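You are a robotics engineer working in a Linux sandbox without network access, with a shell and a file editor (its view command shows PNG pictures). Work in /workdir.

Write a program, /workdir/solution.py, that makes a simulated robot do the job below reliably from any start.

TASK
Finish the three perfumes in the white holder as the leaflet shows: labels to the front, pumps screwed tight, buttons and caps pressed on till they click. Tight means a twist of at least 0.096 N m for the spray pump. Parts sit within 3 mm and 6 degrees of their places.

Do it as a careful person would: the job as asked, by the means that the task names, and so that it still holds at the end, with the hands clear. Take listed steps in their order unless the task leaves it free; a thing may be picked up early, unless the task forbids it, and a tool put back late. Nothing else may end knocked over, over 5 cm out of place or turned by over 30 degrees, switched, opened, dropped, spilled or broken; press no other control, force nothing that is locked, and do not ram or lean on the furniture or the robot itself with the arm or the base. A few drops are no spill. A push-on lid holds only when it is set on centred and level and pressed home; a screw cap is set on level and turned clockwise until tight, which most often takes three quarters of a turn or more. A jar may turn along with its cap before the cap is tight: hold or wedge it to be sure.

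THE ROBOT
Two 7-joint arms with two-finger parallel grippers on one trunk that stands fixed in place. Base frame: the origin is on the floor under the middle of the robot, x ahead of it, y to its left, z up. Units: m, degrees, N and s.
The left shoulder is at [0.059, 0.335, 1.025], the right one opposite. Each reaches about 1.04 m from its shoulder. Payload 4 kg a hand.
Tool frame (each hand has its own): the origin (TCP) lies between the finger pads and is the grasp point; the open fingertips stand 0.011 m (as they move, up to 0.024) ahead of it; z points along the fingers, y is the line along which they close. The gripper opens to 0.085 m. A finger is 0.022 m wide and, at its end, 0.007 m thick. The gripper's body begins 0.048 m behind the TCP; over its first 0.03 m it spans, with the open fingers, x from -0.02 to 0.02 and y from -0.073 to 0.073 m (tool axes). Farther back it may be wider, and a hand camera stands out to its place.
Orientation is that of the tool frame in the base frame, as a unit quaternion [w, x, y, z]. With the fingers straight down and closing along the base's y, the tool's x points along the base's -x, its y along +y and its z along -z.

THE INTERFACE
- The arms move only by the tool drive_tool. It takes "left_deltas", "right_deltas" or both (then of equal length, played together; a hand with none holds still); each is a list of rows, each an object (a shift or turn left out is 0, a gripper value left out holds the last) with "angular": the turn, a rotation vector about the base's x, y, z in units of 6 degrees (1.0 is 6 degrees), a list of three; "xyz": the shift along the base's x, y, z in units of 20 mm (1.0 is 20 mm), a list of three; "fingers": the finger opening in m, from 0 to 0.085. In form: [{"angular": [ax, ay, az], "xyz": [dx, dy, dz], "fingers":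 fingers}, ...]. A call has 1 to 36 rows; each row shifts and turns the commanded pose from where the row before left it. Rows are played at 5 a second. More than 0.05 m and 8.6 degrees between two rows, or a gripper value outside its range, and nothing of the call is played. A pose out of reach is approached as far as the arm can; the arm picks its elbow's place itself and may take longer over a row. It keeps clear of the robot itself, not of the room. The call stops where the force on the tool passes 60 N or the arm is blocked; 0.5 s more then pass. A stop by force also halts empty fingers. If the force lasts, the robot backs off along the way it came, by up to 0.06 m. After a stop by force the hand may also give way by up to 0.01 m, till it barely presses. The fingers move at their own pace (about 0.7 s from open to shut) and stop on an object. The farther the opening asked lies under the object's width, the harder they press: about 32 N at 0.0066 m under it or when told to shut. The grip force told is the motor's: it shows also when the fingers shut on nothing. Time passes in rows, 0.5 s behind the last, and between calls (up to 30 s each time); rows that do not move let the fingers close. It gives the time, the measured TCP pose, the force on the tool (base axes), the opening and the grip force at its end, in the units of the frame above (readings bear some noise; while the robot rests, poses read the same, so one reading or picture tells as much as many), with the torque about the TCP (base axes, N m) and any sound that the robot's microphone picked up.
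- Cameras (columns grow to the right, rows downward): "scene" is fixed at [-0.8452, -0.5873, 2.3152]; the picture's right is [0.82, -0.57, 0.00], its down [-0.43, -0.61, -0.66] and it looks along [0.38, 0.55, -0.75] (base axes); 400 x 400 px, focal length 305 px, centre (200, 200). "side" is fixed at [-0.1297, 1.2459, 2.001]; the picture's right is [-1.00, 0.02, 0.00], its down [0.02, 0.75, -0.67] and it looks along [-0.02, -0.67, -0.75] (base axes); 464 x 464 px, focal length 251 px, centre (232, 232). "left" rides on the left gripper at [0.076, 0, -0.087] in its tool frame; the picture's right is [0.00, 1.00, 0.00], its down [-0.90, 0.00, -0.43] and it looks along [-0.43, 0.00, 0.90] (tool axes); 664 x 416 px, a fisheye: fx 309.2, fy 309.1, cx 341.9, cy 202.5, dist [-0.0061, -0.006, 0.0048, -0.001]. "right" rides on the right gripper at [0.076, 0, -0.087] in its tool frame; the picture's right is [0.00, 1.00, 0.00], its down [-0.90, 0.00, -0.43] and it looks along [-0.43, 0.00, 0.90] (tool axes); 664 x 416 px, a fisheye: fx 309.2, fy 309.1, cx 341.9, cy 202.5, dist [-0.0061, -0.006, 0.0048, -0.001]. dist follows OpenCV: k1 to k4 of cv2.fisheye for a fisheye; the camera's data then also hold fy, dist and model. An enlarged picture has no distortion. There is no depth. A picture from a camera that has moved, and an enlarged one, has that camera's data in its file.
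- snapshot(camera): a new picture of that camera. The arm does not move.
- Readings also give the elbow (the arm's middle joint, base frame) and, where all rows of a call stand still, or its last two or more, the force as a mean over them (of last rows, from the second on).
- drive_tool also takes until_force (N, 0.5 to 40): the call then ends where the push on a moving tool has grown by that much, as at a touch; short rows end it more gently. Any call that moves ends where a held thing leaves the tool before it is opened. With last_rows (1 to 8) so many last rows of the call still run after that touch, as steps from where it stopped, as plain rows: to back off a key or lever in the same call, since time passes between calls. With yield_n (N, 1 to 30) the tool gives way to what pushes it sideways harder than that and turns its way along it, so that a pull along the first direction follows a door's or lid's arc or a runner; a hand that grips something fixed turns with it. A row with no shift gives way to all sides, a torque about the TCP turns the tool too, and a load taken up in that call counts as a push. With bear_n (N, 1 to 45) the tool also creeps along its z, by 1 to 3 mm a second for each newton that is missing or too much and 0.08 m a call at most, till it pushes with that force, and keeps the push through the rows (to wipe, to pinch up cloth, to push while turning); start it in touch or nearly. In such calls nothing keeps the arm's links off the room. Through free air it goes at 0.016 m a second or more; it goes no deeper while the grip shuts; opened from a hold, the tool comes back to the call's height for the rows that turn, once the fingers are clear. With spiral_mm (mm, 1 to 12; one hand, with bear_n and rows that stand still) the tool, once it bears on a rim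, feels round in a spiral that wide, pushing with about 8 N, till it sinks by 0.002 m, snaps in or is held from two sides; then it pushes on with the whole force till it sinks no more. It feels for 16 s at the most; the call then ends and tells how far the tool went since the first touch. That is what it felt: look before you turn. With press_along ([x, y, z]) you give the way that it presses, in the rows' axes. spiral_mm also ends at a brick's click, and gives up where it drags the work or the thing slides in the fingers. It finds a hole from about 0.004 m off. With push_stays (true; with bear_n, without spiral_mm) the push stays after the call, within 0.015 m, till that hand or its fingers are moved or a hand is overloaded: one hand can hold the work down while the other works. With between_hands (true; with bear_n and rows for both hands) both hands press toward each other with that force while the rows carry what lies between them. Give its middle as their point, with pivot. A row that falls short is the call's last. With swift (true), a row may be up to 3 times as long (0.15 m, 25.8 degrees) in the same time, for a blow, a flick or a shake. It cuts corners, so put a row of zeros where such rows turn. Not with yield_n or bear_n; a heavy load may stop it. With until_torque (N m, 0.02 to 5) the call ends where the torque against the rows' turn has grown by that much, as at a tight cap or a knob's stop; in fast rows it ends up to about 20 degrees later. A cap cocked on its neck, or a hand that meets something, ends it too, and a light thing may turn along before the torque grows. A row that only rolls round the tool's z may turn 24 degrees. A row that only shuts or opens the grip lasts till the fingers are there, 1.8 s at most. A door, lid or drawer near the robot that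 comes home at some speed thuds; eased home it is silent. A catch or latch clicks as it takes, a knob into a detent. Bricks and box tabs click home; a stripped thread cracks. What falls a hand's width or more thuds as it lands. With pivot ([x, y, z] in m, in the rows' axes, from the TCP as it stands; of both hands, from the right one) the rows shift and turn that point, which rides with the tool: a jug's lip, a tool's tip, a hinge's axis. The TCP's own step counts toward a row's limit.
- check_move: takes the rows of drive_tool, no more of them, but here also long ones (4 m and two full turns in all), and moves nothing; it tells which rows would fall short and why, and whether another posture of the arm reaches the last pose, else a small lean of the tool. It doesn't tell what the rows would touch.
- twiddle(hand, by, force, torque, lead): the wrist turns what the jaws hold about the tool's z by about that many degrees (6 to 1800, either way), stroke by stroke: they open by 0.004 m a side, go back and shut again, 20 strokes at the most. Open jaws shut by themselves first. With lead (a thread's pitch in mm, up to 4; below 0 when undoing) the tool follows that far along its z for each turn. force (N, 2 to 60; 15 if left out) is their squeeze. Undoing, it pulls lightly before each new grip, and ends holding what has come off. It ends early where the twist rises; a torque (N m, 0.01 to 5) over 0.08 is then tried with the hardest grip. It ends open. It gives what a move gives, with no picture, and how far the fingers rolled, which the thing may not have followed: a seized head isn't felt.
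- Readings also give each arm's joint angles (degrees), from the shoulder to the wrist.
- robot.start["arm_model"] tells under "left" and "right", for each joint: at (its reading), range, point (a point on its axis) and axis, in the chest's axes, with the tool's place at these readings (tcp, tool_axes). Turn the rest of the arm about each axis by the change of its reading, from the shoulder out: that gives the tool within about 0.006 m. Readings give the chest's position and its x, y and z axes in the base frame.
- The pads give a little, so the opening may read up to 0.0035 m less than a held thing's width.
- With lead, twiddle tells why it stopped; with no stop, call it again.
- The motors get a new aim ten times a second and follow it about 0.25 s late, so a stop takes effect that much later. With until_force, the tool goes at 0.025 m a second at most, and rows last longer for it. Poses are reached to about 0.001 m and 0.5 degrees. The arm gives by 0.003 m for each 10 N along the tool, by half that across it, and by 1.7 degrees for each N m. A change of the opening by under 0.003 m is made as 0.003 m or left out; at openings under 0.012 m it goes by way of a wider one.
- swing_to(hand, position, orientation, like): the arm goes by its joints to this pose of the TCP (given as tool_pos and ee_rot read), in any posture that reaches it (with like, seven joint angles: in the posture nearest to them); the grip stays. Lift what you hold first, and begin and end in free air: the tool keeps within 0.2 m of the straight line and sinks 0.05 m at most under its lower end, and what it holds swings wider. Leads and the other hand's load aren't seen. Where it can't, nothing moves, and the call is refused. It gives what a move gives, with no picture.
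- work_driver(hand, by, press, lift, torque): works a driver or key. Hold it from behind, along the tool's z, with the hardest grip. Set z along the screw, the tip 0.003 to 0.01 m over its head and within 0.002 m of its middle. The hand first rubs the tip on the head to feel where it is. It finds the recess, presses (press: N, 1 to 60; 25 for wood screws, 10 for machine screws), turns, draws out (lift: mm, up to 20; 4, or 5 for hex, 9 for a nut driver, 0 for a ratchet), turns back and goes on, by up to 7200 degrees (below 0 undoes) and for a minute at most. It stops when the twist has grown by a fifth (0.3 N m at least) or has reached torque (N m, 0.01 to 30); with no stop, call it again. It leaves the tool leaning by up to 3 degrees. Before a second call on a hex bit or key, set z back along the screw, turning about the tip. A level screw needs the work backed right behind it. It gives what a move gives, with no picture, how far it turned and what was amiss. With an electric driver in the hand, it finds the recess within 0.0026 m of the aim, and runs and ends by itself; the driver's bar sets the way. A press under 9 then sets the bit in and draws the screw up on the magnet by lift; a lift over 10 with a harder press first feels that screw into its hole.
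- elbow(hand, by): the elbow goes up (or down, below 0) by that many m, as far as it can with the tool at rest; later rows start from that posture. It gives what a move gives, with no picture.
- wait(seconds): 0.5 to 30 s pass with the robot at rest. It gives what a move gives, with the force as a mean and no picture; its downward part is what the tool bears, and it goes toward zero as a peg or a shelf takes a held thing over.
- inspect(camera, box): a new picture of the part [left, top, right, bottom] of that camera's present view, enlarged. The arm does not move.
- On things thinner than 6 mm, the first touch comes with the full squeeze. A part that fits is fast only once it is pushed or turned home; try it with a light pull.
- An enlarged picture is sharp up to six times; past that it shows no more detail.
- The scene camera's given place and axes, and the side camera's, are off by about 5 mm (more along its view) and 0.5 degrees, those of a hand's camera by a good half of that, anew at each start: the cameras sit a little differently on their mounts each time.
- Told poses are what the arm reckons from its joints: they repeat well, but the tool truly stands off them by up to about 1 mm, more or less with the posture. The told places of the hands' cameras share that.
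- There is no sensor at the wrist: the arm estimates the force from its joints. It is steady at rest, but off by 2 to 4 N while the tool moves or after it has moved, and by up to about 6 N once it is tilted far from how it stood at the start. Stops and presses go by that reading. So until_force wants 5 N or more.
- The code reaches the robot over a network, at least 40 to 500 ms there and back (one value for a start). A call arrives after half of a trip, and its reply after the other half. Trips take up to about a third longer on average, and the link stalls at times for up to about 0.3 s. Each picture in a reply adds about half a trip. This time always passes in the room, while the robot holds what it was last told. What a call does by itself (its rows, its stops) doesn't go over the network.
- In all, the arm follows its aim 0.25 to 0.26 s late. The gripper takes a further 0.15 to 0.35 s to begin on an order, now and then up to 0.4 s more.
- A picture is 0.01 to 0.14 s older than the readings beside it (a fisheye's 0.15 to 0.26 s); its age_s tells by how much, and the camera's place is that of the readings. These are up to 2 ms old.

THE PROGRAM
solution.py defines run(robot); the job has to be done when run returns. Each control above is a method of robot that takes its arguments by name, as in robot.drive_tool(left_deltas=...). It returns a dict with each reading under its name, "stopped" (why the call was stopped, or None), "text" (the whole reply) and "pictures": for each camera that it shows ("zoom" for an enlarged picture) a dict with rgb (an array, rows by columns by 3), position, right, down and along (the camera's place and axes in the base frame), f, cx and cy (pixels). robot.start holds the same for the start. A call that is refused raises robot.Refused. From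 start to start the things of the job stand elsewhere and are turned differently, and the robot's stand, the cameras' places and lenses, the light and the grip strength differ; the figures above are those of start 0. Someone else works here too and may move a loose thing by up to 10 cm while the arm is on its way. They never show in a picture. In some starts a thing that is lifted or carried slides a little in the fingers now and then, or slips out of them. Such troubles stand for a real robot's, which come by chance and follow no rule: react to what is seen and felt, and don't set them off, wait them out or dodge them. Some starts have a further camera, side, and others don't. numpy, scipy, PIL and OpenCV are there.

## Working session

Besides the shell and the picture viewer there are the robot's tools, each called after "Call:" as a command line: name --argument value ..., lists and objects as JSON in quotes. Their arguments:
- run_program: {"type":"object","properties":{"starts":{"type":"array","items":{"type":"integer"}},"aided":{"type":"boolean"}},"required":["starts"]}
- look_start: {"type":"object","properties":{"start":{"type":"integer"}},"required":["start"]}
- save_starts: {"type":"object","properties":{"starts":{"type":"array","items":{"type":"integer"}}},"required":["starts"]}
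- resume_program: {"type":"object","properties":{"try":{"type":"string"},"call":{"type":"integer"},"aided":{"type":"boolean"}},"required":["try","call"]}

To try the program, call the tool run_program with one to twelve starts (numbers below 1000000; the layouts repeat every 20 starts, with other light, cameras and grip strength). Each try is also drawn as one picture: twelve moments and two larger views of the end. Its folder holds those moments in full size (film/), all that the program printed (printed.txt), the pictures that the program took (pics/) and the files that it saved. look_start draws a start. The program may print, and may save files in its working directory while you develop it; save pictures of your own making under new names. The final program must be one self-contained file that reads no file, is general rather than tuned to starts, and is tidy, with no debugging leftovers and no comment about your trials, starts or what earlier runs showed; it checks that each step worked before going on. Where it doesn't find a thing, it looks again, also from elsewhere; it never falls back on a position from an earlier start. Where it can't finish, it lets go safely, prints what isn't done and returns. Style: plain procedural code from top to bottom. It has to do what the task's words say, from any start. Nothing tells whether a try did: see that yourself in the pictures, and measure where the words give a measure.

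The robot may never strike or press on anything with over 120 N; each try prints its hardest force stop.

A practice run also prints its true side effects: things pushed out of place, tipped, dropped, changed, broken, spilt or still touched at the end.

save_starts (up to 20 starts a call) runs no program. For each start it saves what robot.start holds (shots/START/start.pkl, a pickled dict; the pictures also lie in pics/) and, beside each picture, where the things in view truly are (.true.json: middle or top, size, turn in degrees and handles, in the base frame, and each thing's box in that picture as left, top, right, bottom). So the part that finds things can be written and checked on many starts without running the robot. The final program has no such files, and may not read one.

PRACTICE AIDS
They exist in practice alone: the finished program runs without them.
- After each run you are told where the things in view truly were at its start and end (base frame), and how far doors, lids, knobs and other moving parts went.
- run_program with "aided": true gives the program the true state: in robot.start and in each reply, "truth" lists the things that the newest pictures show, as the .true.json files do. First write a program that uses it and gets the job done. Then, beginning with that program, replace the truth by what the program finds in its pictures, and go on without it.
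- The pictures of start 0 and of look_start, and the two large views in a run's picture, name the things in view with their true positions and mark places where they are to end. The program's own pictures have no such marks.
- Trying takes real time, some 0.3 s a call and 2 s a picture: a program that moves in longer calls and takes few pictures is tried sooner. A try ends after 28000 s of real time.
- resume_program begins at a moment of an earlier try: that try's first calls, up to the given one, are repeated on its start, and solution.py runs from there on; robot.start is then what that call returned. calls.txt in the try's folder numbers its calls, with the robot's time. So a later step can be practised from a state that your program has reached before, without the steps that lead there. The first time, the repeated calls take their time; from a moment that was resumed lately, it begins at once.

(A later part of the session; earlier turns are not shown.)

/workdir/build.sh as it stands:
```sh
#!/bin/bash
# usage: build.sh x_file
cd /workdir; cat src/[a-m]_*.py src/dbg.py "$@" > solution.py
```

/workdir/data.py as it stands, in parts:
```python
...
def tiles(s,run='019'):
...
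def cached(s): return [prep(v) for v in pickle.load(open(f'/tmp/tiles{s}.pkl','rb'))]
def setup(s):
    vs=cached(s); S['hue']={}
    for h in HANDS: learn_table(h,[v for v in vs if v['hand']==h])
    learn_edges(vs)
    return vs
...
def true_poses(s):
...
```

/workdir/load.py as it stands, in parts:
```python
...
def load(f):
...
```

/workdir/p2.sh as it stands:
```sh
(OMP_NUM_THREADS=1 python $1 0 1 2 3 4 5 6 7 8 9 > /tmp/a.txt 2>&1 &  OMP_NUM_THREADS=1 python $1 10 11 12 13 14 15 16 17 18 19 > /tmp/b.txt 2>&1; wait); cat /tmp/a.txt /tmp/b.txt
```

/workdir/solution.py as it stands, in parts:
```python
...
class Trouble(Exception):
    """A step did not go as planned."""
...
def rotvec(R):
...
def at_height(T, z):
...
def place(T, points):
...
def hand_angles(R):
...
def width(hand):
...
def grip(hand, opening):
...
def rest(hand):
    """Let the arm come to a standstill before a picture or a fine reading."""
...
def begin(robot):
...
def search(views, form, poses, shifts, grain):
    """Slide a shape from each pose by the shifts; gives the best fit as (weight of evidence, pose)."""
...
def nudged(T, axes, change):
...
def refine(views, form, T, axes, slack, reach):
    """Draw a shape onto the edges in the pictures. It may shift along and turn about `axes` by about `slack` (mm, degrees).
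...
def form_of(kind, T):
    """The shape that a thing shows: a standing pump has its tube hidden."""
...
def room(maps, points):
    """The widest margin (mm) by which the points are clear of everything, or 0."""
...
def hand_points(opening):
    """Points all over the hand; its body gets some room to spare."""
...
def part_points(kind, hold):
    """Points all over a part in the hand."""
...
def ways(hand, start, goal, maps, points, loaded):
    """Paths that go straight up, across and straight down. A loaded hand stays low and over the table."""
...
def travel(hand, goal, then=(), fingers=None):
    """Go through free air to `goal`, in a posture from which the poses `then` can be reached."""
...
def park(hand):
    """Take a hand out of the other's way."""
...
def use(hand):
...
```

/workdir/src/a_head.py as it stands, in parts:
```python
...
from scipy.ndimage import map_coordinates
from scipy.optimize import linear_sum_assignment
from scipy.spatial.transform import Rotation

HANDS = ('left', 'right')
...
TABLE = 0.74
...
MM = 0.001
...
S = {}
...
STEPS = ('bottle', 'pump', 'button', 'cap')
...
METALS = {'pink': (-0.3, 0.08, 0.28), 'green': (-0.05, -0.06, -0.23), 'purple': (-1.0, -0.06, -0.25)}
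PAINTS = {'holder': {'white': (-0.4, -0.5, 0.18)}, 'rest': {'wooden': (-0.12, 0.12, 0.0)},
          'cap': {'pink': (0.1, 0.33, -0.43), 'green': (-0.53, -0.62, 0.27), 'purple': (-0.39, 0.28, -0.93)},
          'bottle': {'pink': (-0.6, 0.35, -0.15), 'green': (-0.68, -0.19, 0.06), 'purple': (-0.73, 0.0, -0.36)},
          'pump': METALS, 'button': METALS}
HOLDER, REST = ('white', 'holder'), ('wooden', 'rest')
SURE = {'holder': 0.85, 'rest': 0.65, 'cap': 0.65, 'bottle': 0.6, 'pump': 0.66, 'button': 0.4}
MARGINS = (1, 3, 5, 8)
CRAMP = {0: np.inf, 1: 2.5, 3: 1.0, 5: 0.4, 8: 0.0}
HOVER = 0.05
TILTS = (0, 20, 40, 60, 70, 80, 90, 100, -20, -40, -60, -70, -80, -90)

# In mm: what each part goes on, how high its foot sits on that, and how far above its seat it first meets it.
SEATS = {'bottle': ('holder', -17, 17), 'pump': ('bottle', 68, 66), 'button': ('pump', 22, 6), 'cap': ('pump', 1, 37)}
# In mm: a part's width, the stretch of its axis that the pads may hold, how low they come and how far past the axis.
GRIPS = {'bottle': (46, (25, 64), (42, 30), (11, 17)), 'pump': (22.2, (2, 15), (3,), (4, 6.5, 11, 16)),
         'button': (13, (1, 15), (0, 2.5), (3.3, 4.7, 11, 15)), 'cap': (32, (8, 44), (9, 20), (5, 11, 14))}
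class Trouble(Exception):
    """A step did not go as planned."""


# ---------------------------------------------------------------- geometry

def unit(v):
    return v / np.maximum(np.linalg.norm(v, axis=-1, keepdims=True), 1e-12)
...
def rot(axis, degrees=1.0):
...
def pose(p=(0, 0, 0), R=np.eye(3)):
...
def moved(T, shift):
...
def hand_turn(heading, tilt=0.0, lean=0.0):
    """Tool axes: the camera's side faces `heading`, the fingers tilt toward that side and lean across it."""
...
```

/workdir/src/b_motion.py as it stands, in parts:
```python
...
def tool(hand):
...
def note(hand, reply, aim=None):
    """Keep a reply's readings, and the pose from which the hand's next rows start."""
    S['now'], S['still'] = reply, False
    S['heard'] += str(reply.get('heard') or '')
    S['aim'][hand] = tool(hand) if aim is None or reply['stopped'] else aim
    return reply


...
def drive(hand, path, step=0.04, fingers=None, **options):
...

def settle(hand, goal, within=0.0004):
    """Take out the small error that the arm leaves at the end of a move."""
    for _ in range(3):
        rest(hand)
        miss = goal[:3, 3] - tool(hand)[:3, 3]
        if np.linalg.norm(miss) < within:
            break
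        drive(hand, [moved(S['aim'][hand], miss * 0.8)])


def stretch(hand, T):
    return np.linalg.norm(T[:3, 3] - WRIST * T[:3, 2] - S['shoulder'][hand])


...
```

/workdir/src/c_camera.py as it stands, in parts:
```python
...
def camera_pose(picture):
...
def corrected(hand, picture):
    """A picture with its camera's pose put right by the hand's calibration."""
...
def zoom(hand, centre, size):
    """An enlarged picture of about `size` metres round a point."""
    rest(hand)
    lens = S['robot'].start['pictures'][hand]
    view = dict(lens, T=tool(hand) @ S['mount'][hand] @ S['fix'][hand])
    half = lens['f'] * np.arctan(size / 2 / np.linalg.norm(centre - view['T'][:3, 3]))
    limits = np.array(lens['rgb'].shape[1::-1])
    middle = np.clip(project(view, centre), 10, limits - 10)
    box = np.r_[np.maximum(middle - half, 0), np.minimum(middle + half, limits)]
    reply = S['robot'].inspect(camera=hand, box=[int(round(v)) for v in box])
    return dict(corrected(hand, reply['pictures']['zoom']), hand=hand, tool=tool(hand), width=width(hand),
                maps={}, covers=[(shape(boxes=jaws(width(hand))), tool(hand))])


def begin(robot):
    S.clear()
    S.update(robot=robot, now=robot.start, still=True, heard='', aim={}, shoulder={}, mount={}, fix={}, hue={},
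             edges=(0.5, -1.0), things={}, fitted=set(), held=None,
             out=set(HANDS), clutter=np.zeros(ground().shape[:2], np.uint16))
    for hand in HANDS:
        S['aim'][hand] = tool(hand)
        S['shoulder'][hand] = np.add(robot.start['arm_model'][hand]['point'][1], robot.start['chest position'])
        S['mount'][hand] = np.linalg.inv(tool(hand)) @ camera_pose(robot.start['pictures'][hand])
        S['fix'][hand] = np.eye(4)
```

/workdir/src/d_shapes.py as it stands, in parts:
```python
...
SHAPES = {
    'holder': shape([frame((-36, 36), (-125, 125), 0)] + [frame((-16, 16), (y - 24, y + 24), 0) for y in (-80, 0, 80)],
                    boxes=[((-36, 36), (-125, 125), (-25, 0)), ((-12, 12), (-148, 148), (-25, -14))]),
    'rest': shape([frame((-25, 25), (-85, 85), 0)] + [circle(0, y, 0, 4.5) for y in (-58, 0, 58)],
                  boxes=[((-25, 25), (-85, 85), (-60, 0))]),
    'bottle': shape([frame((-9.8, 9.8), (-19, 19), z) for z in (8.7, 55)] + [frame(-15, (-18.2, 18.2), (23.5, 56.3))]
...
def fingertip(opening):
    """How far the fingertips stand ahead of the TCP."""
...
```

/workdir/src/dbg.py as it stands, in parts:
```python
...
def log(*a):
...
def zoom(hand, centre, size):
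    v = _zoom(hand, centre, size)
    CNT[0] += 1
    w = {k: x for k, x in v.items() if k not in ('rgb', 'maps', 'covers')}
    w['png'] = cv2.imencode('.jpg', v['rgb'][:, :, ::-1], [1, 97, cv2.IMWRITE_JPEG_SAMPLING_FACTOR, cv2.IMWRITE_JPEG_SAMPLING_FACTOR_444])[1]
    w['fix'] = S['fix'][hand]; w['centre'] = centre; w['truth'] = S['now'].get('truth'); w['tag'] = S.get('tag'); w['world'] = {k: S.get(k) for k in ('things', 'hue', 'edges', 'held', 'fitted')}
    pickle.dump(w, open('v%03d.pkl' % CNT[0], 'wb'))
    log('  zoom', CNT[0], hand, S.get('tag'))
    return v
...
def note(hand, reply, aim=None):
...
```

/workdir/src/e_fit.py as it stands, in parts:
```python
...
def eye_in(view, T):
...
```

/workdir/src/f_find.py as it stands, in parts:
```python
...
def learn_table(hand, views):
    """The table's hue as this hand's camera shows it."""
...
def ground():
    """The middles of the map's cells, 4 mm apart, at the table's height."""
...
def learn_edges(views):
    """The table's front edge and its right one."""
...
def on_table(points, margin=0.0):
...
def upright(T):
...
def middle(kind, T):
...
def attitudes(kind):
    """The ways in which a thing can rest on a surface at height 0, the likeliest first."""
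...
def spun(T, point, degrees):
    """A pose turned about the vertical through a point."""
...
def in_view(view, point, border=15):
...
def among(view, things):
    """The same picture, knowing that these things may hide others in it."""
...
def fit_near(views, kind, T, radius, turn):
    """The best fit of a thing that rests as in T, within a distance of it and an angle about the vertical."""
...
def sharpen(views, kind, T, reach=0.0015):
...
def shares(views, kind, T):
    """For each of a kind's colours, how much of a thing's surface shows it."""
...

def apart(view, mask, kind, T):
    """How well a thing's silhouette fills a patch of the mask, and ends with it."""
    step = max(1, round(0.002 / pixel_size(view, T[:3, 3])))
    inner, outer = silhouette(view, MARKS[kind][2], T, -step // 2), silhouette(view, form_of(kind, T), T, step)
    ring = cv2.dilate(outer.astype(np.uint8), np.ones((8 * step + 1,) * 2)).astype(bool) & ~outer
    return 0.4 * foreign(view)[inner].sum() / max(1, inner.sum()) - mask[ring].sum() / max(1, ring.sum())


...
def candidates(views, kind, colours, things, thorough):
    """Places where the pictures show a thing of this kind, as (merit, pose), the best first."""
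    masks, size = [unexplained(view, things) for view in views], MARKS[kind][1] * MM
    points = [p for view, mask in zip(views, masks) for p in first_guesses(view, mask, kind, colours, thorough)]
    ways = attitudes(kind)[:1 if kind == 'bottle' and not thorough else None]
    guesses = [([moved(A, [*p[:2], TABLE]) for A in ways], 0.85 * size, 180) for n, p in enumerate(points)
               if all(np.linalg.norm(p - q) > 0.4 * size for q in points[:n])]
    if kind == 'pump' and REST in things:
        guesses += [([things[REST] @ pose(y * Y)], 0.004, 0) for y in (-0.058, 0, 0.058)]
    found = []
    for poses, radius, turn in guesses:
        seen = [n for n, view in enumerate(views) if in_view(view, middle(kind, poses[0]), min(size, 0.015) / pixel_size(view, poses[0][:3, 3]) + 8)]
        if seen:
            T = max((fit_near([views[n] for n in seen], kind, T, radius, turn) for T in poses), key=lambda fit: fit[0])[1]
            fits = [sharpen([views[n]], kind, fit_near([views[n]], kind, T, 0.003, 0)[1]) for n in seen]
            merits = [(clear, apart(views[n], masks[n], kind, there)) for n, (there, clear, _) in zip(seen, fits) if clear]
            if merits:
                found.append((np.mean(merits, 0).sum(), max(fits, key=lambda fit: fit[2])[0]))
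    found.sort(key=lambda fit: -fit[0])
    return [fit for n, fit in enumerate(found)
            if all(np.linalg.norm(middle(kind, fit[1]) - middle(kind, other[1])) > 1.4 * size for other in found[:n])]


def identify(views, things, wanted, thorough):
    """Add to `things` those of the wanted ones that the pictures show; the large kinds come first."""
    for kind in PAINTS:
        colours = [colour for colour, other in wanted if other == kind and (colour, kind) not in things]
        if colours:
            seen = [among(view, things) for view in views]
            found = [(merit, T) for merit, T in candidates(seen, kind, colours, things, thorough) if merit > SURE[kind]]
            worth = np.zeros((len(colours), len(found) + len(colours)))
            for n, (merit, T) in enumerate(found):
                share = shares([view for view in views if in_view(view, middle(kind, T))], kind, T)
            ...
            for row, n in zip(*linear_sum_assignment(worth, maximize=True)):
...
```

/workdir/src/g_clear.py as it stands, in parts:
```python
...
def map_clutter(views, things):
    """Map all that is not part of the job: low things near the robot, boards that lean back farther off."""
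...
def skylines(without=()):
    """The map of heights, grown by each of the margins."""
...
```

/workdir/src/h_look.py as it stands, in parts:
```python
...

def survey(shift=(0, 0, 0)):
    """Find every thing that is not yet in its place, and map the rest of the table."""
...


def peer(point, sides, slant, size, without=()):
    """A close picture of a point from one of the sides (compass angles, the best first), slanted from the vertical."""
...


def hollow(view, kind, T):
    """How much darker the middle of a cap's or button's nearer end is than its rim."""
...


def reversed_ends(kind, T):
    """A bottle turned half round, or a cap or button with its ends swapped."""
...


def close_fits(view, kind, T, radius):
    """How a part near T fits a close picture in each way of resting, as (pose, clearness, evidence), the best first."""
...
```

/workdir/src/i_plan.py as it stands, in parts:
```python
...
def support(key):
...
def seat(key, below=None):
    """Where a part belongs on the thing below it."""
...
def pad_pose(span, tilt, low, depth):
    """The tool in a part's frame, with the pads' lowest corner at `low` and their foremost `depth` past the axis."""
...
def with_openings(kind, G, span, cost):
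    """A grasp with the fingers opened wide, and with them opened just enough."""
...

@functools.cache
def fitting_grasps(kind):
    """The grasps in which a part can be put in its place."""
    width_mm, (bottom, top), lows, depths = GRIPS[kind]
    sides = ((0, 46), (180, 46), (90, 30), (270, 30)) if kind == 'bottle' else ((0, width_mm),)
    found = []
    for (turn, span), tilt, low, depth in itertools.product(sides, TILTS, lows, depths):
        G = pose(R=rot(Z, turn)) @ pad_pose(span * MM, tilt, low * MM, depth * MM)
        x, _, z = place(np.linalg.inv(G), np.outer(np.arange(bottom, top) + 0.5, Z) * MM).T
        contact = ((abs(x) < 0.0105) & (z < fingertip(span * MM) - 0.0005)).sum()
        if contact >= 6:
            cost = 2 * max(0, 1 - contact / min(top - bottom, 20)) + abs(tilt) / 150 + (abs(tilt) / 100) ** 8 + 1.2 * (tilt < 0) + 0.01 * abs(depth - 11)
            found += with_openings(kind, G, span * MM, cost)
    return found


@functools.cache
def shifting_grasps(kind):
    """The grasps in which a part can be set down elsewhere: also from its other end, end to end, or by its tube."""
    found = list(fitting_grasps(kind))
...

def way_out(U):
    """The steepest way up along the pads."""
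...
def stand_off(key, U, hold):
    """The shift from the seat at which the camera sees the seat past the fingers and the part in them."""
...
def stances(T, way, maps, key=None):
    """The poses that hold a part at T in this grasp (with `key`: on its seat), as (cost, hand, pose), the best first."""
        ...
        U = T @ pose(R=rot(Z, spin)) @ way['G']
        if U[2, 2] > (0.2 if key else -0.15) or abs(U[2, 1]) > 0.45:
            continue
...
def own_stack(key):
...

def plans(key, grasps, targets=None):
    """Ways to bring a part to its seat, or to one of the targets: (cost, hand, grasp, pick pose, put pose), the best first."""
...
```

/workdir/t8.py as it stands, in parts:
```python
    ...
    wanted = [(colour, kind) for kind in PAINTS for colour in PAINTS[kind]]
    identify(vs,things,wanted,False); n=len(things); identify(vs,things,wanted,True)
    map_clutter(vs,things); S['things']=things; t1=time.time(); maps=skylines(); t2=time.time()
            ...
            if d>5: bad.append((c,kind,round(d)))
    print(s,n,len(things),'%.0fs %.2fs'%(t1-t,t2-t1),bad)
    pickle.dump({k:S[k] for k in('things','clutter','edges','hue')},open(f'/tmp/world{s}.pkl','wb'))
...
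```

```bash
cd /workdir; python - <<'E'
s=open('src/f_find.py').read()
s=s.replace("""            found = [(merit, T) for merit, T in candidates(seen, kind, colours, things, thorough) if merit > SURE[kind]]
""","""            taken = [middle(other, T) for (_, other), T in things.items() if other == kind] + S['refuted']
            found = [(merit, T) for merit, T in candidates(seen, kind, colours, things, thorough) if merit > SURE[kind]
                     and all(np.linalg.norm(middle(kind, T) - point) > 0.012 for point in taken)]
""")
open('src/f_find.py','w').write(s)
s=open('src/c_camera.py').read()
s=s.replace("things={}, fitted=set(), held=None,","things={}, fitted={HOLDER}, refuted=[], held=None, lens={},")
s=s.replace("    lens = S['robot'].start['pictures'][hand]\n","    lens = S['lens'][hand]\n")
s=s.replace("        S['mount'][hand] = np.linalg.inv(tool(hand)) @ camera_pose(robot.start['pictures'][hand])","        S['lens'][hand] = robot.start['pictures'][hand]\n        S['mount'][hand] = np.linalg.inv(tool(hand)) @ camera_pose(S['lens'][hand])")
open('src/c_camera.py','w').write(s)
s=open('data.py').read()
s=s.replace("vs=cached(s); S['hue']={}","vs=cached(s); S['hue']={}; S['refuted']=[]")
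open('data.py','w').write(s)
E
cat > t16.py <<'E'
from data import *
s=int(sys.argv[1]); kind=sys.argv[2]
vs=setup(s); things={}
wanted = [(c,k) for k in PAINTS for c in PAINTS[k] if k!=kind and (k!='button')]
identify(vs,things,wanted,False)
tp=[U for k,Us in true_poses(s) for U in Us if k.replace('collar','pump')==kind]
for th in (False,True):
    for m,T in candidates([among(v,things) for v in vs],kind,list(PAINTS[kind]),things,th)[:7]:
        print(th,'%.2f'%m,np.round(middle(kind,T),3),round(1000*min(np.linalg.norm(middle(kind,U)-middle(kind,T)) for U in tp)),{c[:2]:round(float(x),2) for c,x in shares([v for v in vs if in_view(v,middle(kind,T))],kind,T).items()})
E
python t16.py 11 pump; python t16.py 17 pump; python t16.py 13 button
```

```text
False 0.84 [ 0.594 -0.016  0.753] 2 {'pi': 0.0, 'gr': 0.76, 'pu': 0.0}
False 0.83 [ 0.657 -0.081  0.808] 1 {'pi': 0.0, 'gr': 0.1, 'pu': 0.82}
False 0.56 [0.833 0.757 0.753] 788 {'pi': 0.8, 'gr': 0.0, 'pu': 0.0}
False 0.45 [ 0.649 -0.146  0.808] 66 {'pi': 0.0, 'gr': 0.0, 'pu': 0.0}
False 0.44 [ 0.649 -0.022  0.808] 60 {'pi': 0.0, 'gr': 0.0, 'pu': 0.0}
False 0.42 [0.833 0.817 0.753] 845 {'pi': 0.85, 'gr': 0.0, 'pu': 0.0}
False 0.38 [ 0.683 -0.214  0.753] 2 {'pi': 0.53, 'gr': 0.11, 'pu': 0.01}
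True 0.84 [ 0.594 -0.016  0.753] 2 {'pi': 0.0, 'gr': 0.76, 'pu': 0.0}
True 0.83 [ 0.657 -0.081  0.808] 1 {'pi': 0.0, 'gr': 0.1, 'pu': 0.82}
True 0.56 [0.833 0.757 0.753] 788 {'pi': 0.8, 'gr': 0.0, 'pu': 0.0}
True 0.45 [ 0.649 -0.146  0.808] 66 {'pi': 0.0, 'gr': 0.0, 'pu': 0.0}
True 0.44 [ 0.649 -0.022  0.808] 60 {'pi': 0.0, 'gr': 0.0, 'pu': 0.0}
True 0.42 [0.833 0.817 0.753] 845 {'pi': 0.85, 'gr': 0.0, 'pu': 0.0}
True 0.41 [ 0.683 -0.214  0.753] 2 {'pi': 0.52, 'gr': 0.11, 'pu': 0.01}
False 0.84 [ 0.69  -0.259  0.808] 3 {'pi': 0.68, 'gr': 0.06, 'pu': 0.0}
False 0.80 [ 0.541 -0.012  0.753] 2 {'pi': 0.0, 'gr': 0.68, 'pu': 0.04}
False 0.64 [ 0.667 -0.204  0.808] 4 {'pi': 0.0, 'gr': 0.08, 'pu': 0.94}
False 0.59 [0.83  0.664 0.753] 736 {'pi': 0.85, 'gr': 0.0, 'pu': 0.0}
False 0.43 [ 0.638 -0.149  0.808] 64 {'pi': 0.0, 'gr': 0.0, 'pu': 0.0}
False 0.40 [0.562 0.87  0.753] 884 {'pi': 0.0, 'gr': 0.3, 'pu': 0.87}
False 0.39 [0.61  0.198 0.753] 222 {'pi': 0.0, 'gr': 0.1, 'pu': 0.4}
True 0.84 [ 0.69  -0.259  0.808] 3 {'pi': 0.68, 'gr': 0.06, 'pu': 0.0}
True 0.80 [ 0.541 -0.012  0.753] 2 {'pi': 0.0, 'gr': 0.68, 'pu': 0.04}
True 0.64 [ 0.667 -0.204  0.808] 4 {'pi': 0.0, 'gr': 0.08, 'pu': 0.94}
True 0.59 [0.83  0.664 0.753] 736 {'pi': 0.85, 'gr': 0.0, 'pu': 0.0}
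True 0.43 [ 0.638 -0.149  0.808] 64 {'pi': 0.0, 'gr': 0.0, 'pu': 0.0}
True 0.40 [0.562 0.87  0.753] 884 {'pi': 0.0, 'gr': 0.3, 'pu': 0.87}
True 0.39 [0.61  0.198 0.753] 222 {'pi': 0.0, 'gr': 0.1, 'pu': 0.4}
False 0.96 [0.602 0.125 0.746] 2 {'pi': 0.0, 'gr': 0.26, 'pu': 0.71}
False 0.76 [ 0.522 -0.018  0.746] 2 {'pi': 0.67, 'gr': 0.0, 'pu': 0.0}
False 0.43 [0.585 0.543 0.747] 421 {'pi': 0.0, 'gr': 0.44, 'pu': 0.7}
False 0.40 [ 0.556 -0.046  0.747] 7 {'pi': 0.0, 'gr': 0.46, 'pu': 0.0}
False 0.40 [0.834 0.617 0.747] 545 {'pi': 0.8, 'gr': 0.0, 'pu': 0.0}
False 0.38 [0.623 0.543 0.746] 421 {'pi': 0.0, 'gr': 0.36, 'pu': 0.92}
False 0.32 [0.846 0.671 0.746] 600 {'pi': 0.78, 'gr': 0.0, 'pu': 0.0}
True 0.96 [0.602 0.125 0.746] 2 {'pi': 0.0, 'gr': 0.26, 'pu': 0.71}
True 0.76 [ 0.522 -0.018  0.746] 2 {'pi': 0.67, 'gr': 0.0, 'pu': 0.0}
True 0.43 [0.585 0.543 0.747] 421 {'pi': 0.0, 'gr': 0.43, 'pu': 0.71}
True 0.40 [ 0.556 -0.046  0.747] 7 {'pi': 0.0, 'gr': 0.46, 'pu': 0.0}
True 0.40 [0.834 0.617 0.747] 545 {'pi': 0.8, 'gr': 0.0, 'pu': 0.0}
True 0.38 [0.846 0.311 0.746] 308 {'pi': 0.0, 'gr': 1.0, 'pu': 0.0}
True 0.38 [0.623 0.543 0.746] 421 {'pi': 0.0, 'gr': 0.36, 'pu': 0.92}
```

```bash
cd /workdir; python - <<'E'
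s=open('src/f_find.py').read()
a=s.index("def identify(")
s=s[:a]+'''def identify(views, things):
    """Add to `things` all that the pictures surely show; the large kinds come first."""
    for kind in PAINTS:
        colours = [colour for colour in PAINTS[kind] if (colour, kind) not in things]
        if colours:
            for merit, T in candidates([among(view, things) for view in views], kind, colours, things, False):
                colour = colour_of([view for view in views if in_view(view, middle(kind, T))], kind, T)
                if merit > SURE[kind] and colour in colours:
                    things.setdefault((colour, kind), T)


def leads(views, key, things):
    """The poses in which the pictures may show a part, the likeliest first."""
    colour, kind = key
    found = []
    for merit, T in candidates([among(view, things) for view in views], kind, [colour], things, True):
        share = shares([view for view in views if in_view(view, middle(kind, T))], kind, T)[colour]
        found.append((merit + 0.3 * min(share, 0.5) - 0.4 * np.linalg.norm((T - things[HOLDER])[:2, 3]), T))
    return [T for _, T in sorted(found, key=lambda lead: -lead[0])]
'''
s=s.replace('''def apart(''','''def colour_of(views, kind, T):
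    """The colour of a thing, or None. Gold glares, so a little of it counts for much."""
    share = shares(views, kind, T)
    if PAINTS[kind] is METALS:
        share['pink'] *= 3
    return max(share, key=share.get) if max(share.values()) > 0.15 else None


def apart(''')
s=s.replace("""    found = []
    for poses, radius, turn in guesses:
        seen =""","""    found, taken = [], [middle(other, T) for (_, other), T in things.items() if other in STEPS]
    for poses, radius, turn in guesses:
        seen =""")
s=s.replace("""        if seen:
            T = max((fit_near""","""        if seen and all(np.linalg.norm(middle(kind, poses[0]) - point) > 0.012 for point in taken):
            T = max((fit_near""")
open('src/f_find.py','w').write(s)

s=open('src/a_head.py').read()
s=s.replace("from scipy.optimize import linear_sum_assignment\n","")
s=s.replace("'pump': 0.66, 'button': 0.4}","'pump': 0.62, 'button': 0.5}")
s=s.replace("80, 90, 100, -20","80, 90, -20").replace("(3,), (4, 6.5, 11, 16))","(3, 7.5), (4, 6.5, 11, 16))")
open('src/a_head.py','w').write(s)

s=open('src/c_camera.py').read()
s=s.replace("fitted={HOLDER}, refuted=[], held","fitted={HOLDER}, held")
s=s.replace("""    return dict(corrected(hand, reply""","""    S['heard'] += str(reply.get('heard') or '')
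    return dict(corrected(hand, reply""")
open('src/c_camera.py','w').write(s)

s=open('src/b_motion.py').read()
a=s.index("def settle("); b=s.index("def stretch(")
s=s[:a]+'''def creep(hand, stages, step=0.02, **options):
    """Go through poses, each time making up for the small error that the arm left at the last one."""
    for T in stages:
        aim, now = S['aim'][hand], tool(hand)
        reply = drive(hand, [pose((T + aim - now)[:3, 3], aim[:3, :3] @ now[:3, :3].T @ T[:3, :3])], step, **options)
        if reply['stopped']:
            break
    return reply['stopped']


'''+s[b:]
open('src/b_motion.py','w').write(s)

s=open('src/h_look.py').read()
a=s.index("def survey("); b=s.index("def peer(")
s=s[:a]+'''def survey(shift):
    """Find the things that are not yet in their places, and map the rest of the table; gives the pictures."""
    views = tiles(shift)
    if not S['hue']:
        for hand in HANDS:
            learn_table(hand, [view for view in views if view['hand'] == hand])
        learn_edges(views)
    things = {key: T for key, T in S['things'].items() if key in S['fitted']}
    identify(views, things)
    S['things'].update(things)
    map_clutter(views, S['things'])
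    return views


'''+s[b:]
a=s.index("def hollow("); b=s.index("def reversed_ends(")
s=s[:a]+s[b:]
a=s.index("def close_fits(")
s=s[:a]+'''def others(key):
    return {other: T for other, T in S['things'].items() if other != key}


def close_fit(view, kind, T):
    """The best fit of a part near T to a close picture, in whichever way it rests, as (pose, clearness)."""
    guesses = [T] if kind == 'pump' and upright(T) else [moved(A, [*middle(kind, T)[:2], TABLE]) for A in attitudes(kind)]
    poses = [fit_near([view], kind, guess, 0.009, 180)[1] for guess in guesses]
    if kind != 'pump':
        poses.append(fit_near([view], kind, reversed_ends(kind, poses[0]), 0.003, 10)[1])
    fits = [sharpen([view], kind, T) for T in poses]
    # From behind, the liquid's edges pass for a label; a label that faces the camera shows far more.
    return max(fits, key=lambda fit: fit[2] / (1.45 if kind == 'bottle' and eye_in(view, fit[0])[0] < 0 else 1))[:2]


def telling_side(kind, T):
    """The way from which a part shows how it is turned: a bottle's label, or the foot of a lying part."""
    return -T[:3, 0] if abs(T[2, 2]) > 0.9 else -T[:3, 2]


def examine(key, T):
    """Look closely whether a part is at T, and note just how it rests."""
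    colour, kind = key
    for _ in range(3):
        side = np.degrees(np.arctan2(*telling_side(kind, T)[1::-1]))
        sides = [side + a + b for a in (0, 30, -30, 50, -50) for b in (0, 180)]
        S['tag'] = key
        view = among(peer(middle(kind, T), sides, 35, 0.04 + 2.4 * SHAPES[kind]['radius'], [key]), others(key))
        T, clear = close_fit(view, kind, T)
        log('examine', key, T[:3, 3], T[:3, 2], clear, shares([view], kind, T))
        if clear < 0.42 or colour_of([view], kind, T) != colour:
            return False
        facing = abs(unit((view['T'][:3, 3] - middle(kind, T)) * [1, 1, 0]) @ telling_side(kind, T))
        if facing > 0.55 or kind == 'pump' or (kind != 'bottle' and abs(T[2, 2]) > 0.9):
            S['things'][key] = T
            return True
    return False


def locate(key):
    """Make sure where a part is; if it is not where it was, search the table for it."""
    if key in S['things'] and examine(key, S['things'][key]):
        return
    for shift in LOOKOUTS:
        S['things'].pop(key, None)
        views = survey(shift)
        T = S['things'].pop(key, None)
        if (T is not None and examine(key, T)) or any(examine(key, T) for T in leads(views, key, S['things'])[:4]):
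            return map_clutter(views, S['things'])
    raise Lost('it is nowhere to be seen')
'''
open('src/h_look.py','w').write(s)

s=open('src/a_head.py').read()
s=s.replace('''    """A step did not go as planned."""
''','''    """A step did not go as planned."""


class Lost(Trouble):
    """A part cannot be found."""
''')
s=s.replace("HOVER = 0.05\n","HOVER = 0.05\nLOOKOUTS = ((0, 0, 0), (-0.05, 0.1, -0.03), (0.04, -0.08, -0.04))\n")
open('src/a_head.py','w').write(s)

s=open('src/i_plan.py').read()
a=s.index("@functools.cache\ndef shifting_grasps"); b=s.index("def way_out")
s=s[:a]+'''@functools.cache
def shifting_grasps(kind):
    """The grasps in which a part can be set down elsewhere: also from its other end, end to end, by its tube or its stem."""
    found = list(fitting_grasps(kind))
    if kind in ('cap', 'button'):
        found += [dict(way, G=reversed_ends(kind, np.eye(4)) @ way['G']) for way in found]
        length = SHAPES[kind]['corners'][:, 2].max()
        for flip, depth in itertools.product((90, -90), GRIPS[kind][3][:2]):
            G = pose((fingertip(length) - depth * MM, 0, length / 2), rot(X, flip) @ hand_turn(0, -90))
            found += with_openings(kind, G, length, 0.5)
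    if kind == 'pump':
        holds = ((22.2, 7.5, 6.5, 1.0), (22.2, 7.5, 4, 1.3), (3, -38, 8, 1.5), (3, -52, 8, 1.7), (4, 21, 3.5, 2.5))
        for (span, low, depth, cost), tilt, flip in itertools.product(holds, (60, 75, 90, 100, 110, 125), (1, -1)):
            if span < 10 or 90 < tilt < 120:
                found += with_openings(kind, pad_pose(span * MM, flip * tilt, low * MM, depth * MM), span * MM, cost)
    return found


'''+s[b:]
s=s.replace("if U[2, 2] > (0.2 if key else -0.15)","if U[2, 2] > (0.05 if key else -0.15)").replace(" + (abs(tilt) / 100) ** 8"," + (abs(tilt) / 100) ** 8")
a=s.index("def plans(")
s=s[:a]+'''def pairs(way, picks, puts):
    """The best ways to pick and put with one hand, as (cost, hand, grasp, pick pose, put pose)."""
    return [(way['cost'] + pick[0] + put[0] + 0.2 * (hand not in S['out']), hand, way, pick[2], put[2]) for hand in HANDS
            for pick in [pick for pick in picks if pick[1] == hand][:2] for put in [put for put in puts if put[1] == hand][:5:2]]


def direct_plans(key, T):
    """Ways to bring a part from T to its seat, the best first."""
    here, there, found = skylines([key]), skylines(own_stack(key)), []
    for way in fitting_grasps(key[1]):
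        picks = stances(T, way, here)
        if picks:
            found += pairs(way, picks, stances(seat(key), way, there, key))
    return sorted(found, key=lambda plan: plan[0])


def free_places(key, near):
    """Poses in which a part could rest on the table with room all round it."""
    cells = ground()
    free = (skylines([key])[0][2::4, 2::4] == 0) & on_table(cells, -0.02)
    space = np.minimum(cv2.distanceTransform(free.astype(np.uint8), cv2.DIST_L2, 5) * 0.004, 0.1)
    merit = np.where(on_table(cells, 0.05) & (cells[..., 0] < 0.72) & (space > 0.04),
                     space - 0.08 * np.linalg.norm(cells - near, axis=-1) - 0.15 * abs(cells[..., 0] - 0.58), -np.inf)
    found = []
    while len(found) < 4 and merit.max() > -np.inf:
        found.append(cells[np.unravel_index(merit.argmax(), merit.shape)])
        merit[np.linalg.norm(cells - found[-1], axis=-1) < 0.1] = -np.inf
    rests = attitudes(key[1])[:2 if key[1] in ('cap', 'button') else 1]
    return [spun(moved(A, spot), spot, turn) for spot in found for A in rests
            for turn in range(0, 1 if upright(A) and key[1] != 'bottle' else 360, 45)]


def relay_plans(key, T):
    """Ways to set a part down where it can be taken better, the best first; the cost counts the way on from there."""
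    maps, found = skylines([key]), []
    picks = [(way, stances(T, way, maps)) for way in shifting_grasps(key[1])]
    picks = sorted((pick for pick in picks if pick[1]), key=lambda pick: pick[0]['cost'] + pick[1][0][0])[:10]
    for there in free_places(key, T[:3, 3]):
        plans = [plan for way, stance in picks for plan in pairs(way, stance, stances(there, way, maps))]
        if plans:
            found.append((min(plan[0] for plan in plans) + 2 * np.linalg.norm((there - T)[:3, 3]), there, plans))
    good = []
    for _, there, plans in sorted(found, key=lambda option: option[0])[:10]:
        onward = min([plan[0] for plan in direct_plans(key, there)[:1]] + [6])
        good += [(plan[0] + onward, *plan[1:]) for plan in plans]
        if onward < 2 and len(good) > 20:
            break
    return sorted(good, key=lambda plan: plan[0])
'''
open('src/i_plan.py','w').write(s)
s=open('t8.py').read()
s=s.replace("identify(vs,things,wanted,False); n=len(things); identify(vs,things,wanted,True)","""identify(vs,things); n=len(things); miss=[]
    for key in wanted:
        if key not in things:
            tr=[U for k,Us in true_poses(s) for U in Us if k.replace('collar','pump')==key[1]]
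            L=leads(vs,key,things); r=[i for i,T in enumerate(L) if min(np.linalg.norm(middle(key[1],U)-middle(key[1],T)) for U in tr)<0.009]
            miss.append((key,r[:2]))
            if r: things[key]=L[r[0]]""").replace("(t1-t,t2-t1),bad)","(t1-t,t2-t1),bad,miss)")
open('t8.py','w').write(s)
E
cat > t13.py <<'E'
from data import *
import time
S.update(shoulder={'left':np.array([0.059,0.335,1.025]),'right':np.array([0.059,-0.335,1.025])},out=set(HANDS))
for s in [int(a) for a in sys.argv[1:]]:
    S.update(pickle.load(open(f'/tmp/world{s}.pkl','rb'))); S['fitted']={HOLDER}; out=[]; t=time.time()
    for kind in STEPS:
        for c in ('purple','green','pink'):
            key=(c,kind); P=direct_plans(key,S['things'][key])
            if not P or P[0][0]>3.3:
                t1=time.time(); R=relay_plans(key,S['things'][key])
                out.append('%s %s %s R:%s %.0fs'%(*key,'%.1f'%P[0][0] if P else 'NONE','%.1f %s w%.0f'%(R[0][0],R[0][1][0],R[0][2]['span']*1000) if R else 'NONE',time.time()-t1))
            S['things'][key]=seat(key); S['fitted'].add(key)
    print(s,'%.0fs'%(time.time()-t),' | '.join(out),flush=True)
E
bash p2.sh t8.py
```

```text
0 14 14 8s 0.02s [] []
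1 14 14 9s 0.02s [] []
2 13 14 19s 0.02s [] [(('pink', 'pump'), [0])]
3 14 14 9s 0.02s [] []
4 14 14 10s 0.02s [('pink', 'cap', 6)] []
5 14 14 17s 0.02s [] []
6 14 14 12s 0.02s [] []
7 14 14 12s 0.02s [] []
8 14 14 11s 0.02s [] []
9 14 14 9s 0.02s [] []
10 13 14 13s 0.02s [] [(('pink', 'pump'), [0])]
11 13 14 23s 0.02s [] [(('pink', 'pump'), [1, 33])]
12 14 14 13s 0.02s [] []
13 13 14 11s 0.02s [('green', 'button', 7)] [(('green', 'button'), [0])]
14 14 14 10s 0.02s [] []
15 14 14 10s 0.02s [] []
16 14 14 9s 0.02s [] []
17 14 14 11s 0.02s [('purple', 'cap', 5), ('green', 'bottle', 6)] []
18 14 14 11s 0.02s [] []
19 14 14 11s 0.02s [] []
```

```bash
cd /workdir; bash p2.sh t13.py
```

```text
0 18s 
1 22s purple cap 3.6 R:4.6 l w32 6s
2 19s 
3 22s green pump NONE R:2.5 l w22 4s
4 29s purple bottle NONE R:1.2 l w46 1s | pink pump NONE R:4.2 r w4 3s | purple cap 3.5 R:2.7 r w32 6s
5 26s pink bottle NONE R:0.8 l w46 1s | green pump NONE R:4.7 l w4 4s | pink pump NONE R:2.9 r w3 6s
6 20s 
7 20s pink bottle 3.4 R:0.4 l w30 1s
8 19s 
9 21s pink pump NONE R:3.1 r w3 4s
10 29s purple cap 3.3 R:1.4 r w46 8s
11 22s green pump NONE R:3.2 l w22 5s | pink pump NONE R:NONE 1s
12 20s 
13 24s green cap NONE R:1.6 r w46 8s
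14 26s pink pump NONE R:3.4 r w3 6s | green cap NONE R:4.6 r w46 6s
15 22s green pump NONE R:3.4 l w3 4s
16 19s 
17 21s purple button 3.6 R:1.4 l w16 5s
18 27s purple cap NONE R:2.6 l w32 5s | green cap 7.0 R:4.9 l w32 6s
19 33s green pump NONE R:3.1 r w3 4s | pink button NONE R:3.0 r w16 5s | pink cap NONE R:3.5 l w46 8s
```

```bash
cd /workdir; cat > src/j_handle.py <<'E'


# ------------------------------------------------------ picking up and setting down

def sight(hand, key, T, radius=0.005, rise=0.3):
    """Fit a thing that should be near T to a new picture from where the hand is; gives (pose, clearness)."""
    kind = key[1]
    form = form_of(kind, T)
    S['tag'] = 'sight', key, T
    view = among(zoom(hand, place(T, form['centre']), min(0.2, 0.02 + 2.3 * form['radius'])), others(key))
    if S['held']:
        form_held = SHAPES[S['held'][0][1]]
        view['covers'].append((form_held, tool(hand) @ S['held'][1]))
    near = fit_near([view], kind, T, radius, 10 if kind in STEPS else 1)[1]
    found, clear, _ = refine([view], form, near, pose(middle(kind, near)), (3, 3, rise, 0, 0, 5), 0.0015)
    log('sight', key, found[:3, 3], np.round(1000 * (found - T)[:3, 3], 1), clear)
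    return found, clear


def look_in_hand(hand):
    """Measure how the part lies between the pads now."""
    key, hold = S['held']
    form, U = SHAPES[key[1]], tool(hand)
    S['tag'] = 'held', key, hold
    view = zoom(hand, place(U @ hold, form['centre']), 0.02 + 2.3 * form['radius'])
    U = tool(hand)
    axes = U @ pose(middle(key[1], hold) * [1, 0, 1], rot(Y, -41))
    shifts = np.array([(x, y, 0) for x in np.arange(-12, 12.1, 0.6) for y in (-0.6, 0, 0.6)]) * MM @ axes[:3, :3].T
    poses = [nudged(U @ hold, axes, np.array([0, 0, depth, 0, turn, 0])) for depth in range(-9, 10, 3) for turn in range(-24, 25, 3)]
    fits = [refine([view], form, T, axes, (2, 0.4, 2, 0.7, 3, 0.7), 0.001) for T in (U @ hold, search([view], form, poses, shifts, 0.0006)[1])]
    T, clear, _ = fits[int(fits[1][2] > 1.1 * fits[0][2])]
    change = np.linalg.inv(axes) @ T @ np.linalg.inv(U @ hold) @ axes
    log('in hand', key, np.round(1000 * change[:3, 3], 1), np.round(rotvec(change[:3, :3]), 1), [(round(f[1], 2), round(1000 * f[2])) for f in fits])
    if clear < 0.33:
        raise Trouble('it does not show between the fingers')
    S['held'] = key, np.linalg.inv(U) @ T


def reach_for(hand, key, U, rise=0.3):
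    """From above the grasp U, bring the open fingers round a part, following it by sight."""
    grasp = np.linalg.inv(S['things'][key]) @ U
    for stages in ((0.012, 0.004, 0), (0,), (0,), ()):
        T, clear = sight(hand, key, S['things'][key], rise=rise)
        if clear < 0.35:
            raise Trouble('it is no longer there')
        S['things'][key], U = T, T @ grasp
        miss = np.linalg.inv(U) @ tool(hand)
        if (abs(miss[:3, 3]) < (0.001, 0.0015, 0.001)).all() and np.linalg.norm(rotvec(miss[:3, :3])) < 4:
            return
        if creep(hand, [moved(U, height * way_out(U)) for height in stages], until_force=9) if stages else False:
            if (tool(hand) - U)[2, 3] > 0.002:
                raise Trouble('the fingers met something on the way down')
            return


def holding(hand):
    span = S['span']
    return span - 0.0045 < width(hand) < span + 0.002


def pick(hand, key, way, U):
    reach_for(hand, key, U)
    S['span'] = way['span']
    grip(hand, max(0, way['span'] - 0.01))
    if not holding(hand):
        grip(hand, way['opening'])
        raise Trouble('the fingers did not close on it')
    hold = np.linalg.inv(tool(hand)) @ S['things'].pop(key)
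    S['held'] = key, moved(hold, -middle(key[1], hold)[1] * Y * (way['span'] != SHAPES[key[1]]['corners'][:, 2].max()))


def let_go(hand, T, opening):
    """Open the fingers round a part that now rests at T, and draw them back."""
    S['things'][S['held'][0]], S['held'] = T, None
    grip(hand, opening)
    drive(hand, [moved(tool(hand), HOVER * way_out(tool(hand)))], 0.015)


def fetch(key):
    """Pick a part up; gives the hand, its opening, the pose for putting the part down and whether that is on its seat."""
    T = S['things'][key]
    plans = [(*plan, True) for plan in direct_plans(key, T)]
    for patient in (False, True):
        if patient or not plans or plans[0][0] > 3.3:
            plans = sorted(plans + [(plan[0] + 1, *plan[1:], False) for plan in relay_plans(key, T)], key=lambda plan: plan[0])
        maps = skylines([key])
        for cost, hand, way, U, V, final in plans[:15]:
            hold = np.linalg.inv(U) @ T
            away = stand_off(key, V, hold) if final else 0.02 * way_out(V)
            points = np.vstack([hand_points(way['span']), part_points(key[1], hold)])
            carry = next(ways(hand, U, moved(V, away), maps, points, True), None)
            log('plan', key, cost, hand, final, way['span'], way['opening'], np.round(hand_angles(U[:3, :3])), np.round(hand_angles(V[:3, :3])), np.round(1000 * way['G'][:3, 3]), bool(carry))
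            if carry:
                use(hand)
                if travel(hand, moved(U, HOVER * way_out(U)), [U, *carry, V], way['opening']):
                    pick(hand, key, way, U)
                    return hand, way['opening'], V @ np.linalg.inv(U) @ T, final
        plans = plans[15:]
    raise Trouble('no hand can take it where it is')


def set_down(hand, opening, T):
    """Bring the held part to rest at T on the table."""
    V = T @ np.linalg.inv(S['held'][1])
    if not travel(hand, moved(V, 0.02 * way_out(V)), [V]):
        return False
    if width(hand) > 0.01:
        look_in_hand(hand)
    V = T @ np.linalg.inv(S['held'][1])
    creep(hand, [moved(V, 0.006 * way_out(V))], until_force=8)
    creep(hand, [moved(V, -0.0005 * Z)], 0.002, until_force=6)
    let_go(hand, T, opening)
    return True


def put_aside(hand):
    """Set the held part down wherever there is room."""
    key, hold = S['held']
    way = dict(G=np.linalg.inv(hold), span=S['span'], opening=round(S['span'] + 0.011, 3), kind=key[1])
    maps = skylines()
    options = [(cost, U) for T in free_places(key, tool(hand)[:3, 3]) for cost, side, U in stances(T, way, maps) if side == hand]
    return any(set_down(hand, way['opening'], U @ hold) for _, U in sorted(options, key=lambda option: option[0])[:20])


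# ------------------------------------------------------------ fitting parts

def seating_pose(key, T, below):
    """The tool pose that puts the held part, now at T, on its seat; a round part keeps its turn."""
    target = seat(key, below)
    if key[1] != 'bottle':
        swing = np.cross(T[:3, 2], Z)
        target = pose(target[:3, 3], rot(unit(swing), np.degrees(np.arctan2(np.linalg.norm(swing), T[2, 2]))) @ T[:3, :3])
    return target @ np.linalg.inv(S['held'][1])


def line_up(hand, key, T):
    """Hover beside the seat and measure the part in the fingers and what it goes on; gives the seating pose."""
    below = support(key)
    for _ in range(3):
        V = seating_pose(key, T, S['things'][below])
        hover = moved(V, stand_off(key, V, S['held'][1]))
        if np.linalg.norm((hover - tool(hand))[:3, 3]) < 0.07 and np.linalg.norm(rotvec(hover[:3, :3] @ tool(hand)[:3, :3].T)) < 30:
            creep(hand, [at_height(tool(hand), max(hover[2, 3], tool(hand)[2, 3])), hover])
        elif not travel(hand, hover, [V]):
            raise Trouble('its place cannot be reached')
        if not holding(hand):
            raise Trouble('it slipped out')
        look_in_hand(hand)
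        found, clear = sight(hand, below, S['things'][below], rise=0.8)
        if clear < 0.3:
            raise Trouble('its place does not show')
        S['things'][below] = at_height(found, S['things'][below][2, 3])
        T = tool(hand) @ S['held'][1]
        V = seating_pose(key, T, found)
        if np.linalg.norm(rotvec(V[:3, :3] @ tool(hand)[:3, :3].T)) < 5:
            break
    pads = place(V, hand_points(S['span'])[:400])
    if pads[:, 2].min() < seat(key, found)[2, 3] + (GRIPS[key[1]][2][0] - {'bottle': 20, 'pump': 5, 'button': 4, 'cap': 7}[key[1]]) * MM:
        raise Trouble('it has slid too far in the fingers')
    return V


def insert(hand, key, V):
    """Lower the held part onto its seat and push; gives how far (mm) the hand stopped short."""
    kind = key[1]
    entry = SEATS[kind][2] * MM
    S['heard'] = ''
    creep(hand, [moved(V, (entry + height) * Z) for height in (0.01, 0.006, 0.0025)])
    log('   miss', np.round(1000 * (tool(hand) - V)[:3, 3], 1))
    stages = {'bottle': ((11, 1.5, 8), (-1.5, 3, 8)), 'pump': ((58, 2, 7), (18, 5, 7), (9, 2, 7), (1.5, 1.5, 7)),
              'button': ((-4, 1, 13),), 'cap': ((18, 5, 9), (-4.5, 1.5, 14))}[kind]
    for height, step, newtons in stages:
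        if creep(hand, [moved(V, height * MM * Z)], step * MM, until_force=newtons):
            break
    if kind == 'bottle' and (tool(hand) - V)[2, 3] > 0.003:
        rows = [{'xyz': [0, 0, 0]}] * 3
        note(hand, S['robot'].drive_tool(**{hand + '_deltas': rows}, bear_n=10, spiral_mm=4, press_along=[0, 0, -1]))
    rest(hand)
    log('insert', key, np.round(1000 * (tool(hand) - V)[:3, 3], 1), S['heard'])
    return (tool(hand) - V)[2, 3] / MM


def put_in_place(hand, key, opening, T):
    """Seat the held part and let go of it; tells whether it clicked."""
    kind = key[1]
    for x, y in ((0, 0), (0, 0), (1.2, 0), (-1.2, 0), (0, 1.2), (0, -1.2)):
        V = line_up(hand, key, T)
        T = V @ S['held'][1]
        short = insert(hand, key, moved(V, rot(Z, hand_angles(V[:3, :3])[0]) @ (x * MM, y * MM, 0)))
        if not holding(hand):
            raise Trouble('it slipped out')
        clicked = 'snap' in S['heard']
        if clicked or short < {'bottle': 2.5, 'pump': 6.5, 'button': -99, 'cap': -99}[kind]:
            let_go(hand, seat(key), opening)
            return clicked
        drive(hand, [moved(at_height(tool(hand), V[2, 3]), (SEATS[kind][2] + 10) * MM * Z)], 0.01)
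    raise Trouble('it does not go into its place')


def screw(key):
    """Take a pump that sits on its bottle from above, and screw it tight."""
    way = dict(G=pad_pose(0.0222, 0, 0.003, 0.011), span=0.0222, opening=0.033, kind='pump')
    S['things'][key] = T = moved(seat(key), 0.0035 * Z)
    for _, hand, U in sorted(stances(T, way, skylines(own_stack(key))), key=lambda stance: stance[0] + 0.3 * (stance[1] not in S['out']))[:12]:
        use(hand)
        if travel(hand, moved(U, HOVER * Z), [U], way['opening']):
            break
    else:
        raise Trouble('no hand can take it from above')
    reach_for(hand, key, U, rise=2)
    rolled = 0
    for _ in range(3):
        reply = note(hand, S['robot'].twiddle(hand=hand, by=900, force=20, torque=0.16, lead=2))
        say(reply)
        rolled += abs(reply['fingers rolled'])
        if reply['stopped']:
            break
    grip(hand, way['opening'])
    drive(hand, [moved(tool(hand), HOVER * Z)], 0.015)
    if 'torque asked' not in (reply['stopped'] or ''):
        raise Trouble('it does not get tight')
    return hand


def fit(key):
    """Bring one part from the table to its place and make it fast."""
    locate(key)
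    hand, opening, T, final = fetch(key)
    if not final:
        if not set_down(hand, opening, T):
            raise Trouble('it cannot be set down')
        return False
    put_in_place(hand, key, opening, T)
    if key[1] == 'pump':
        hand = screw(key)
    T, clear = sight(hand, key, seat(key), rise=2)
    if clear < 0.35 or np.linalg.norm((T - seat(key))[:3, 3]) > 0.003:
        raise Trouble('it does not sit in its place')
    S['things'][key] = at_height(T, seat(key)[2, 3])
    S['fitted'].add(key)
    return True


def recover():
    """After a mishap, get the hands free and clear of the work."""
    for hand in S['out']:
        if S['held'] and holding(hand):
            drive(hand, [moved(tool(hand), 0.02 * Z)], 0.01)
            put_aside(hand)
        S['held'] = None
        drive(hand, [moved(tool(hand), HOVER * way_out(tool(hand)))], 0.015)
E
cat > src/k_job.py <<'E'


# ------------------------------------------------------------------- the job

def first_look():
    for shift in LOOKOUTS:
        survey(shift)
        if HOLDER in S['things']:
            return
    raise Trouble('the holder is nowhere to be seen')


def work(key):
    for _ in range(8):
        try:
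            checkpoint(key)
            if fit(key):
                return
        except Trouble as trouble:
            print('%s %s: %s' % (*key, trouble)); log('TROUBLE', key, trouble)
            recover()
            if isinstance(trouble, Lost):
                return


def run(robot):
    if not resume(robot):
        begin(robot)
        first_look()
    keys = [(colour, kind) for kind in STEPS for colour in ('purple', 'green', 'pink')]
    for key in keys:
        if key not in S['things']:
            locate(key)
    for colour, kind in keys:
        if (colour, kind) not in S['fitted'] and all((colour, earlier) in S['fitted'] for earlier in STEPS[:STEPS.index(kind)]):
            work((colour, kind))
    for hand in HANDS:
        park(hand)
    for key in keys:
        if key not in S['fitted']:
            print('not done: the %s of the %s perfume' % key[::-1])
E
cat >> src/dbg.py <<'E'
def say(r): log('      TEXT', ' | '.join(l for l in r['text'].split('\n') if not l.startswith(('left_', 'right_', 'chest', 't:', 'left joints', 'right joints'))))
NCP = [0]
def checkpoint(key):
    NCP[0] += 1
    log('CHECKPOINT', NCP[0], key, S['now']['t'], 'cpu', round(time.process_time()))
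    state = {k: v for k, v in S.items() if k not in ('robot', 'now', 'lens')}
    state['lens'] = {h: dict(p, rgb=np.zeros(p['rgb'].shape, np.uint8)) for h, p in S['lens'].items()}
    import gzip; pickle.dump(state, gzip.open('s%03d.pkl.gz' % NCP[0], 'wb'))
RESUME = None
def resume(robot):
    if RESUME:
        import gzip; S.update(pickle.load(gzip.open(RESUME, 'rb')), robot=robot, now=robot.start)
    return RESUME
E
sed -i '/^def tip(w):/,/^    return 0.0105/d' src/dbg.py; sed -i "s/for k in ('things', 'hue', 'edges', 'held', 'fitted')/for k in ('things', 'hue', 'edges', 'held', 'fitted', 'span')/" src/dbg.py; ./build.sh; python -m pyflakes solution.py 2>/dev/null | head; python -c "import solution"; head -3 runs/022_start18/calls.txt | cut -c1-200
```

```text
1 0.3 s check_move
2 5.9 s drive_tool
3 6.3 s check_move
```

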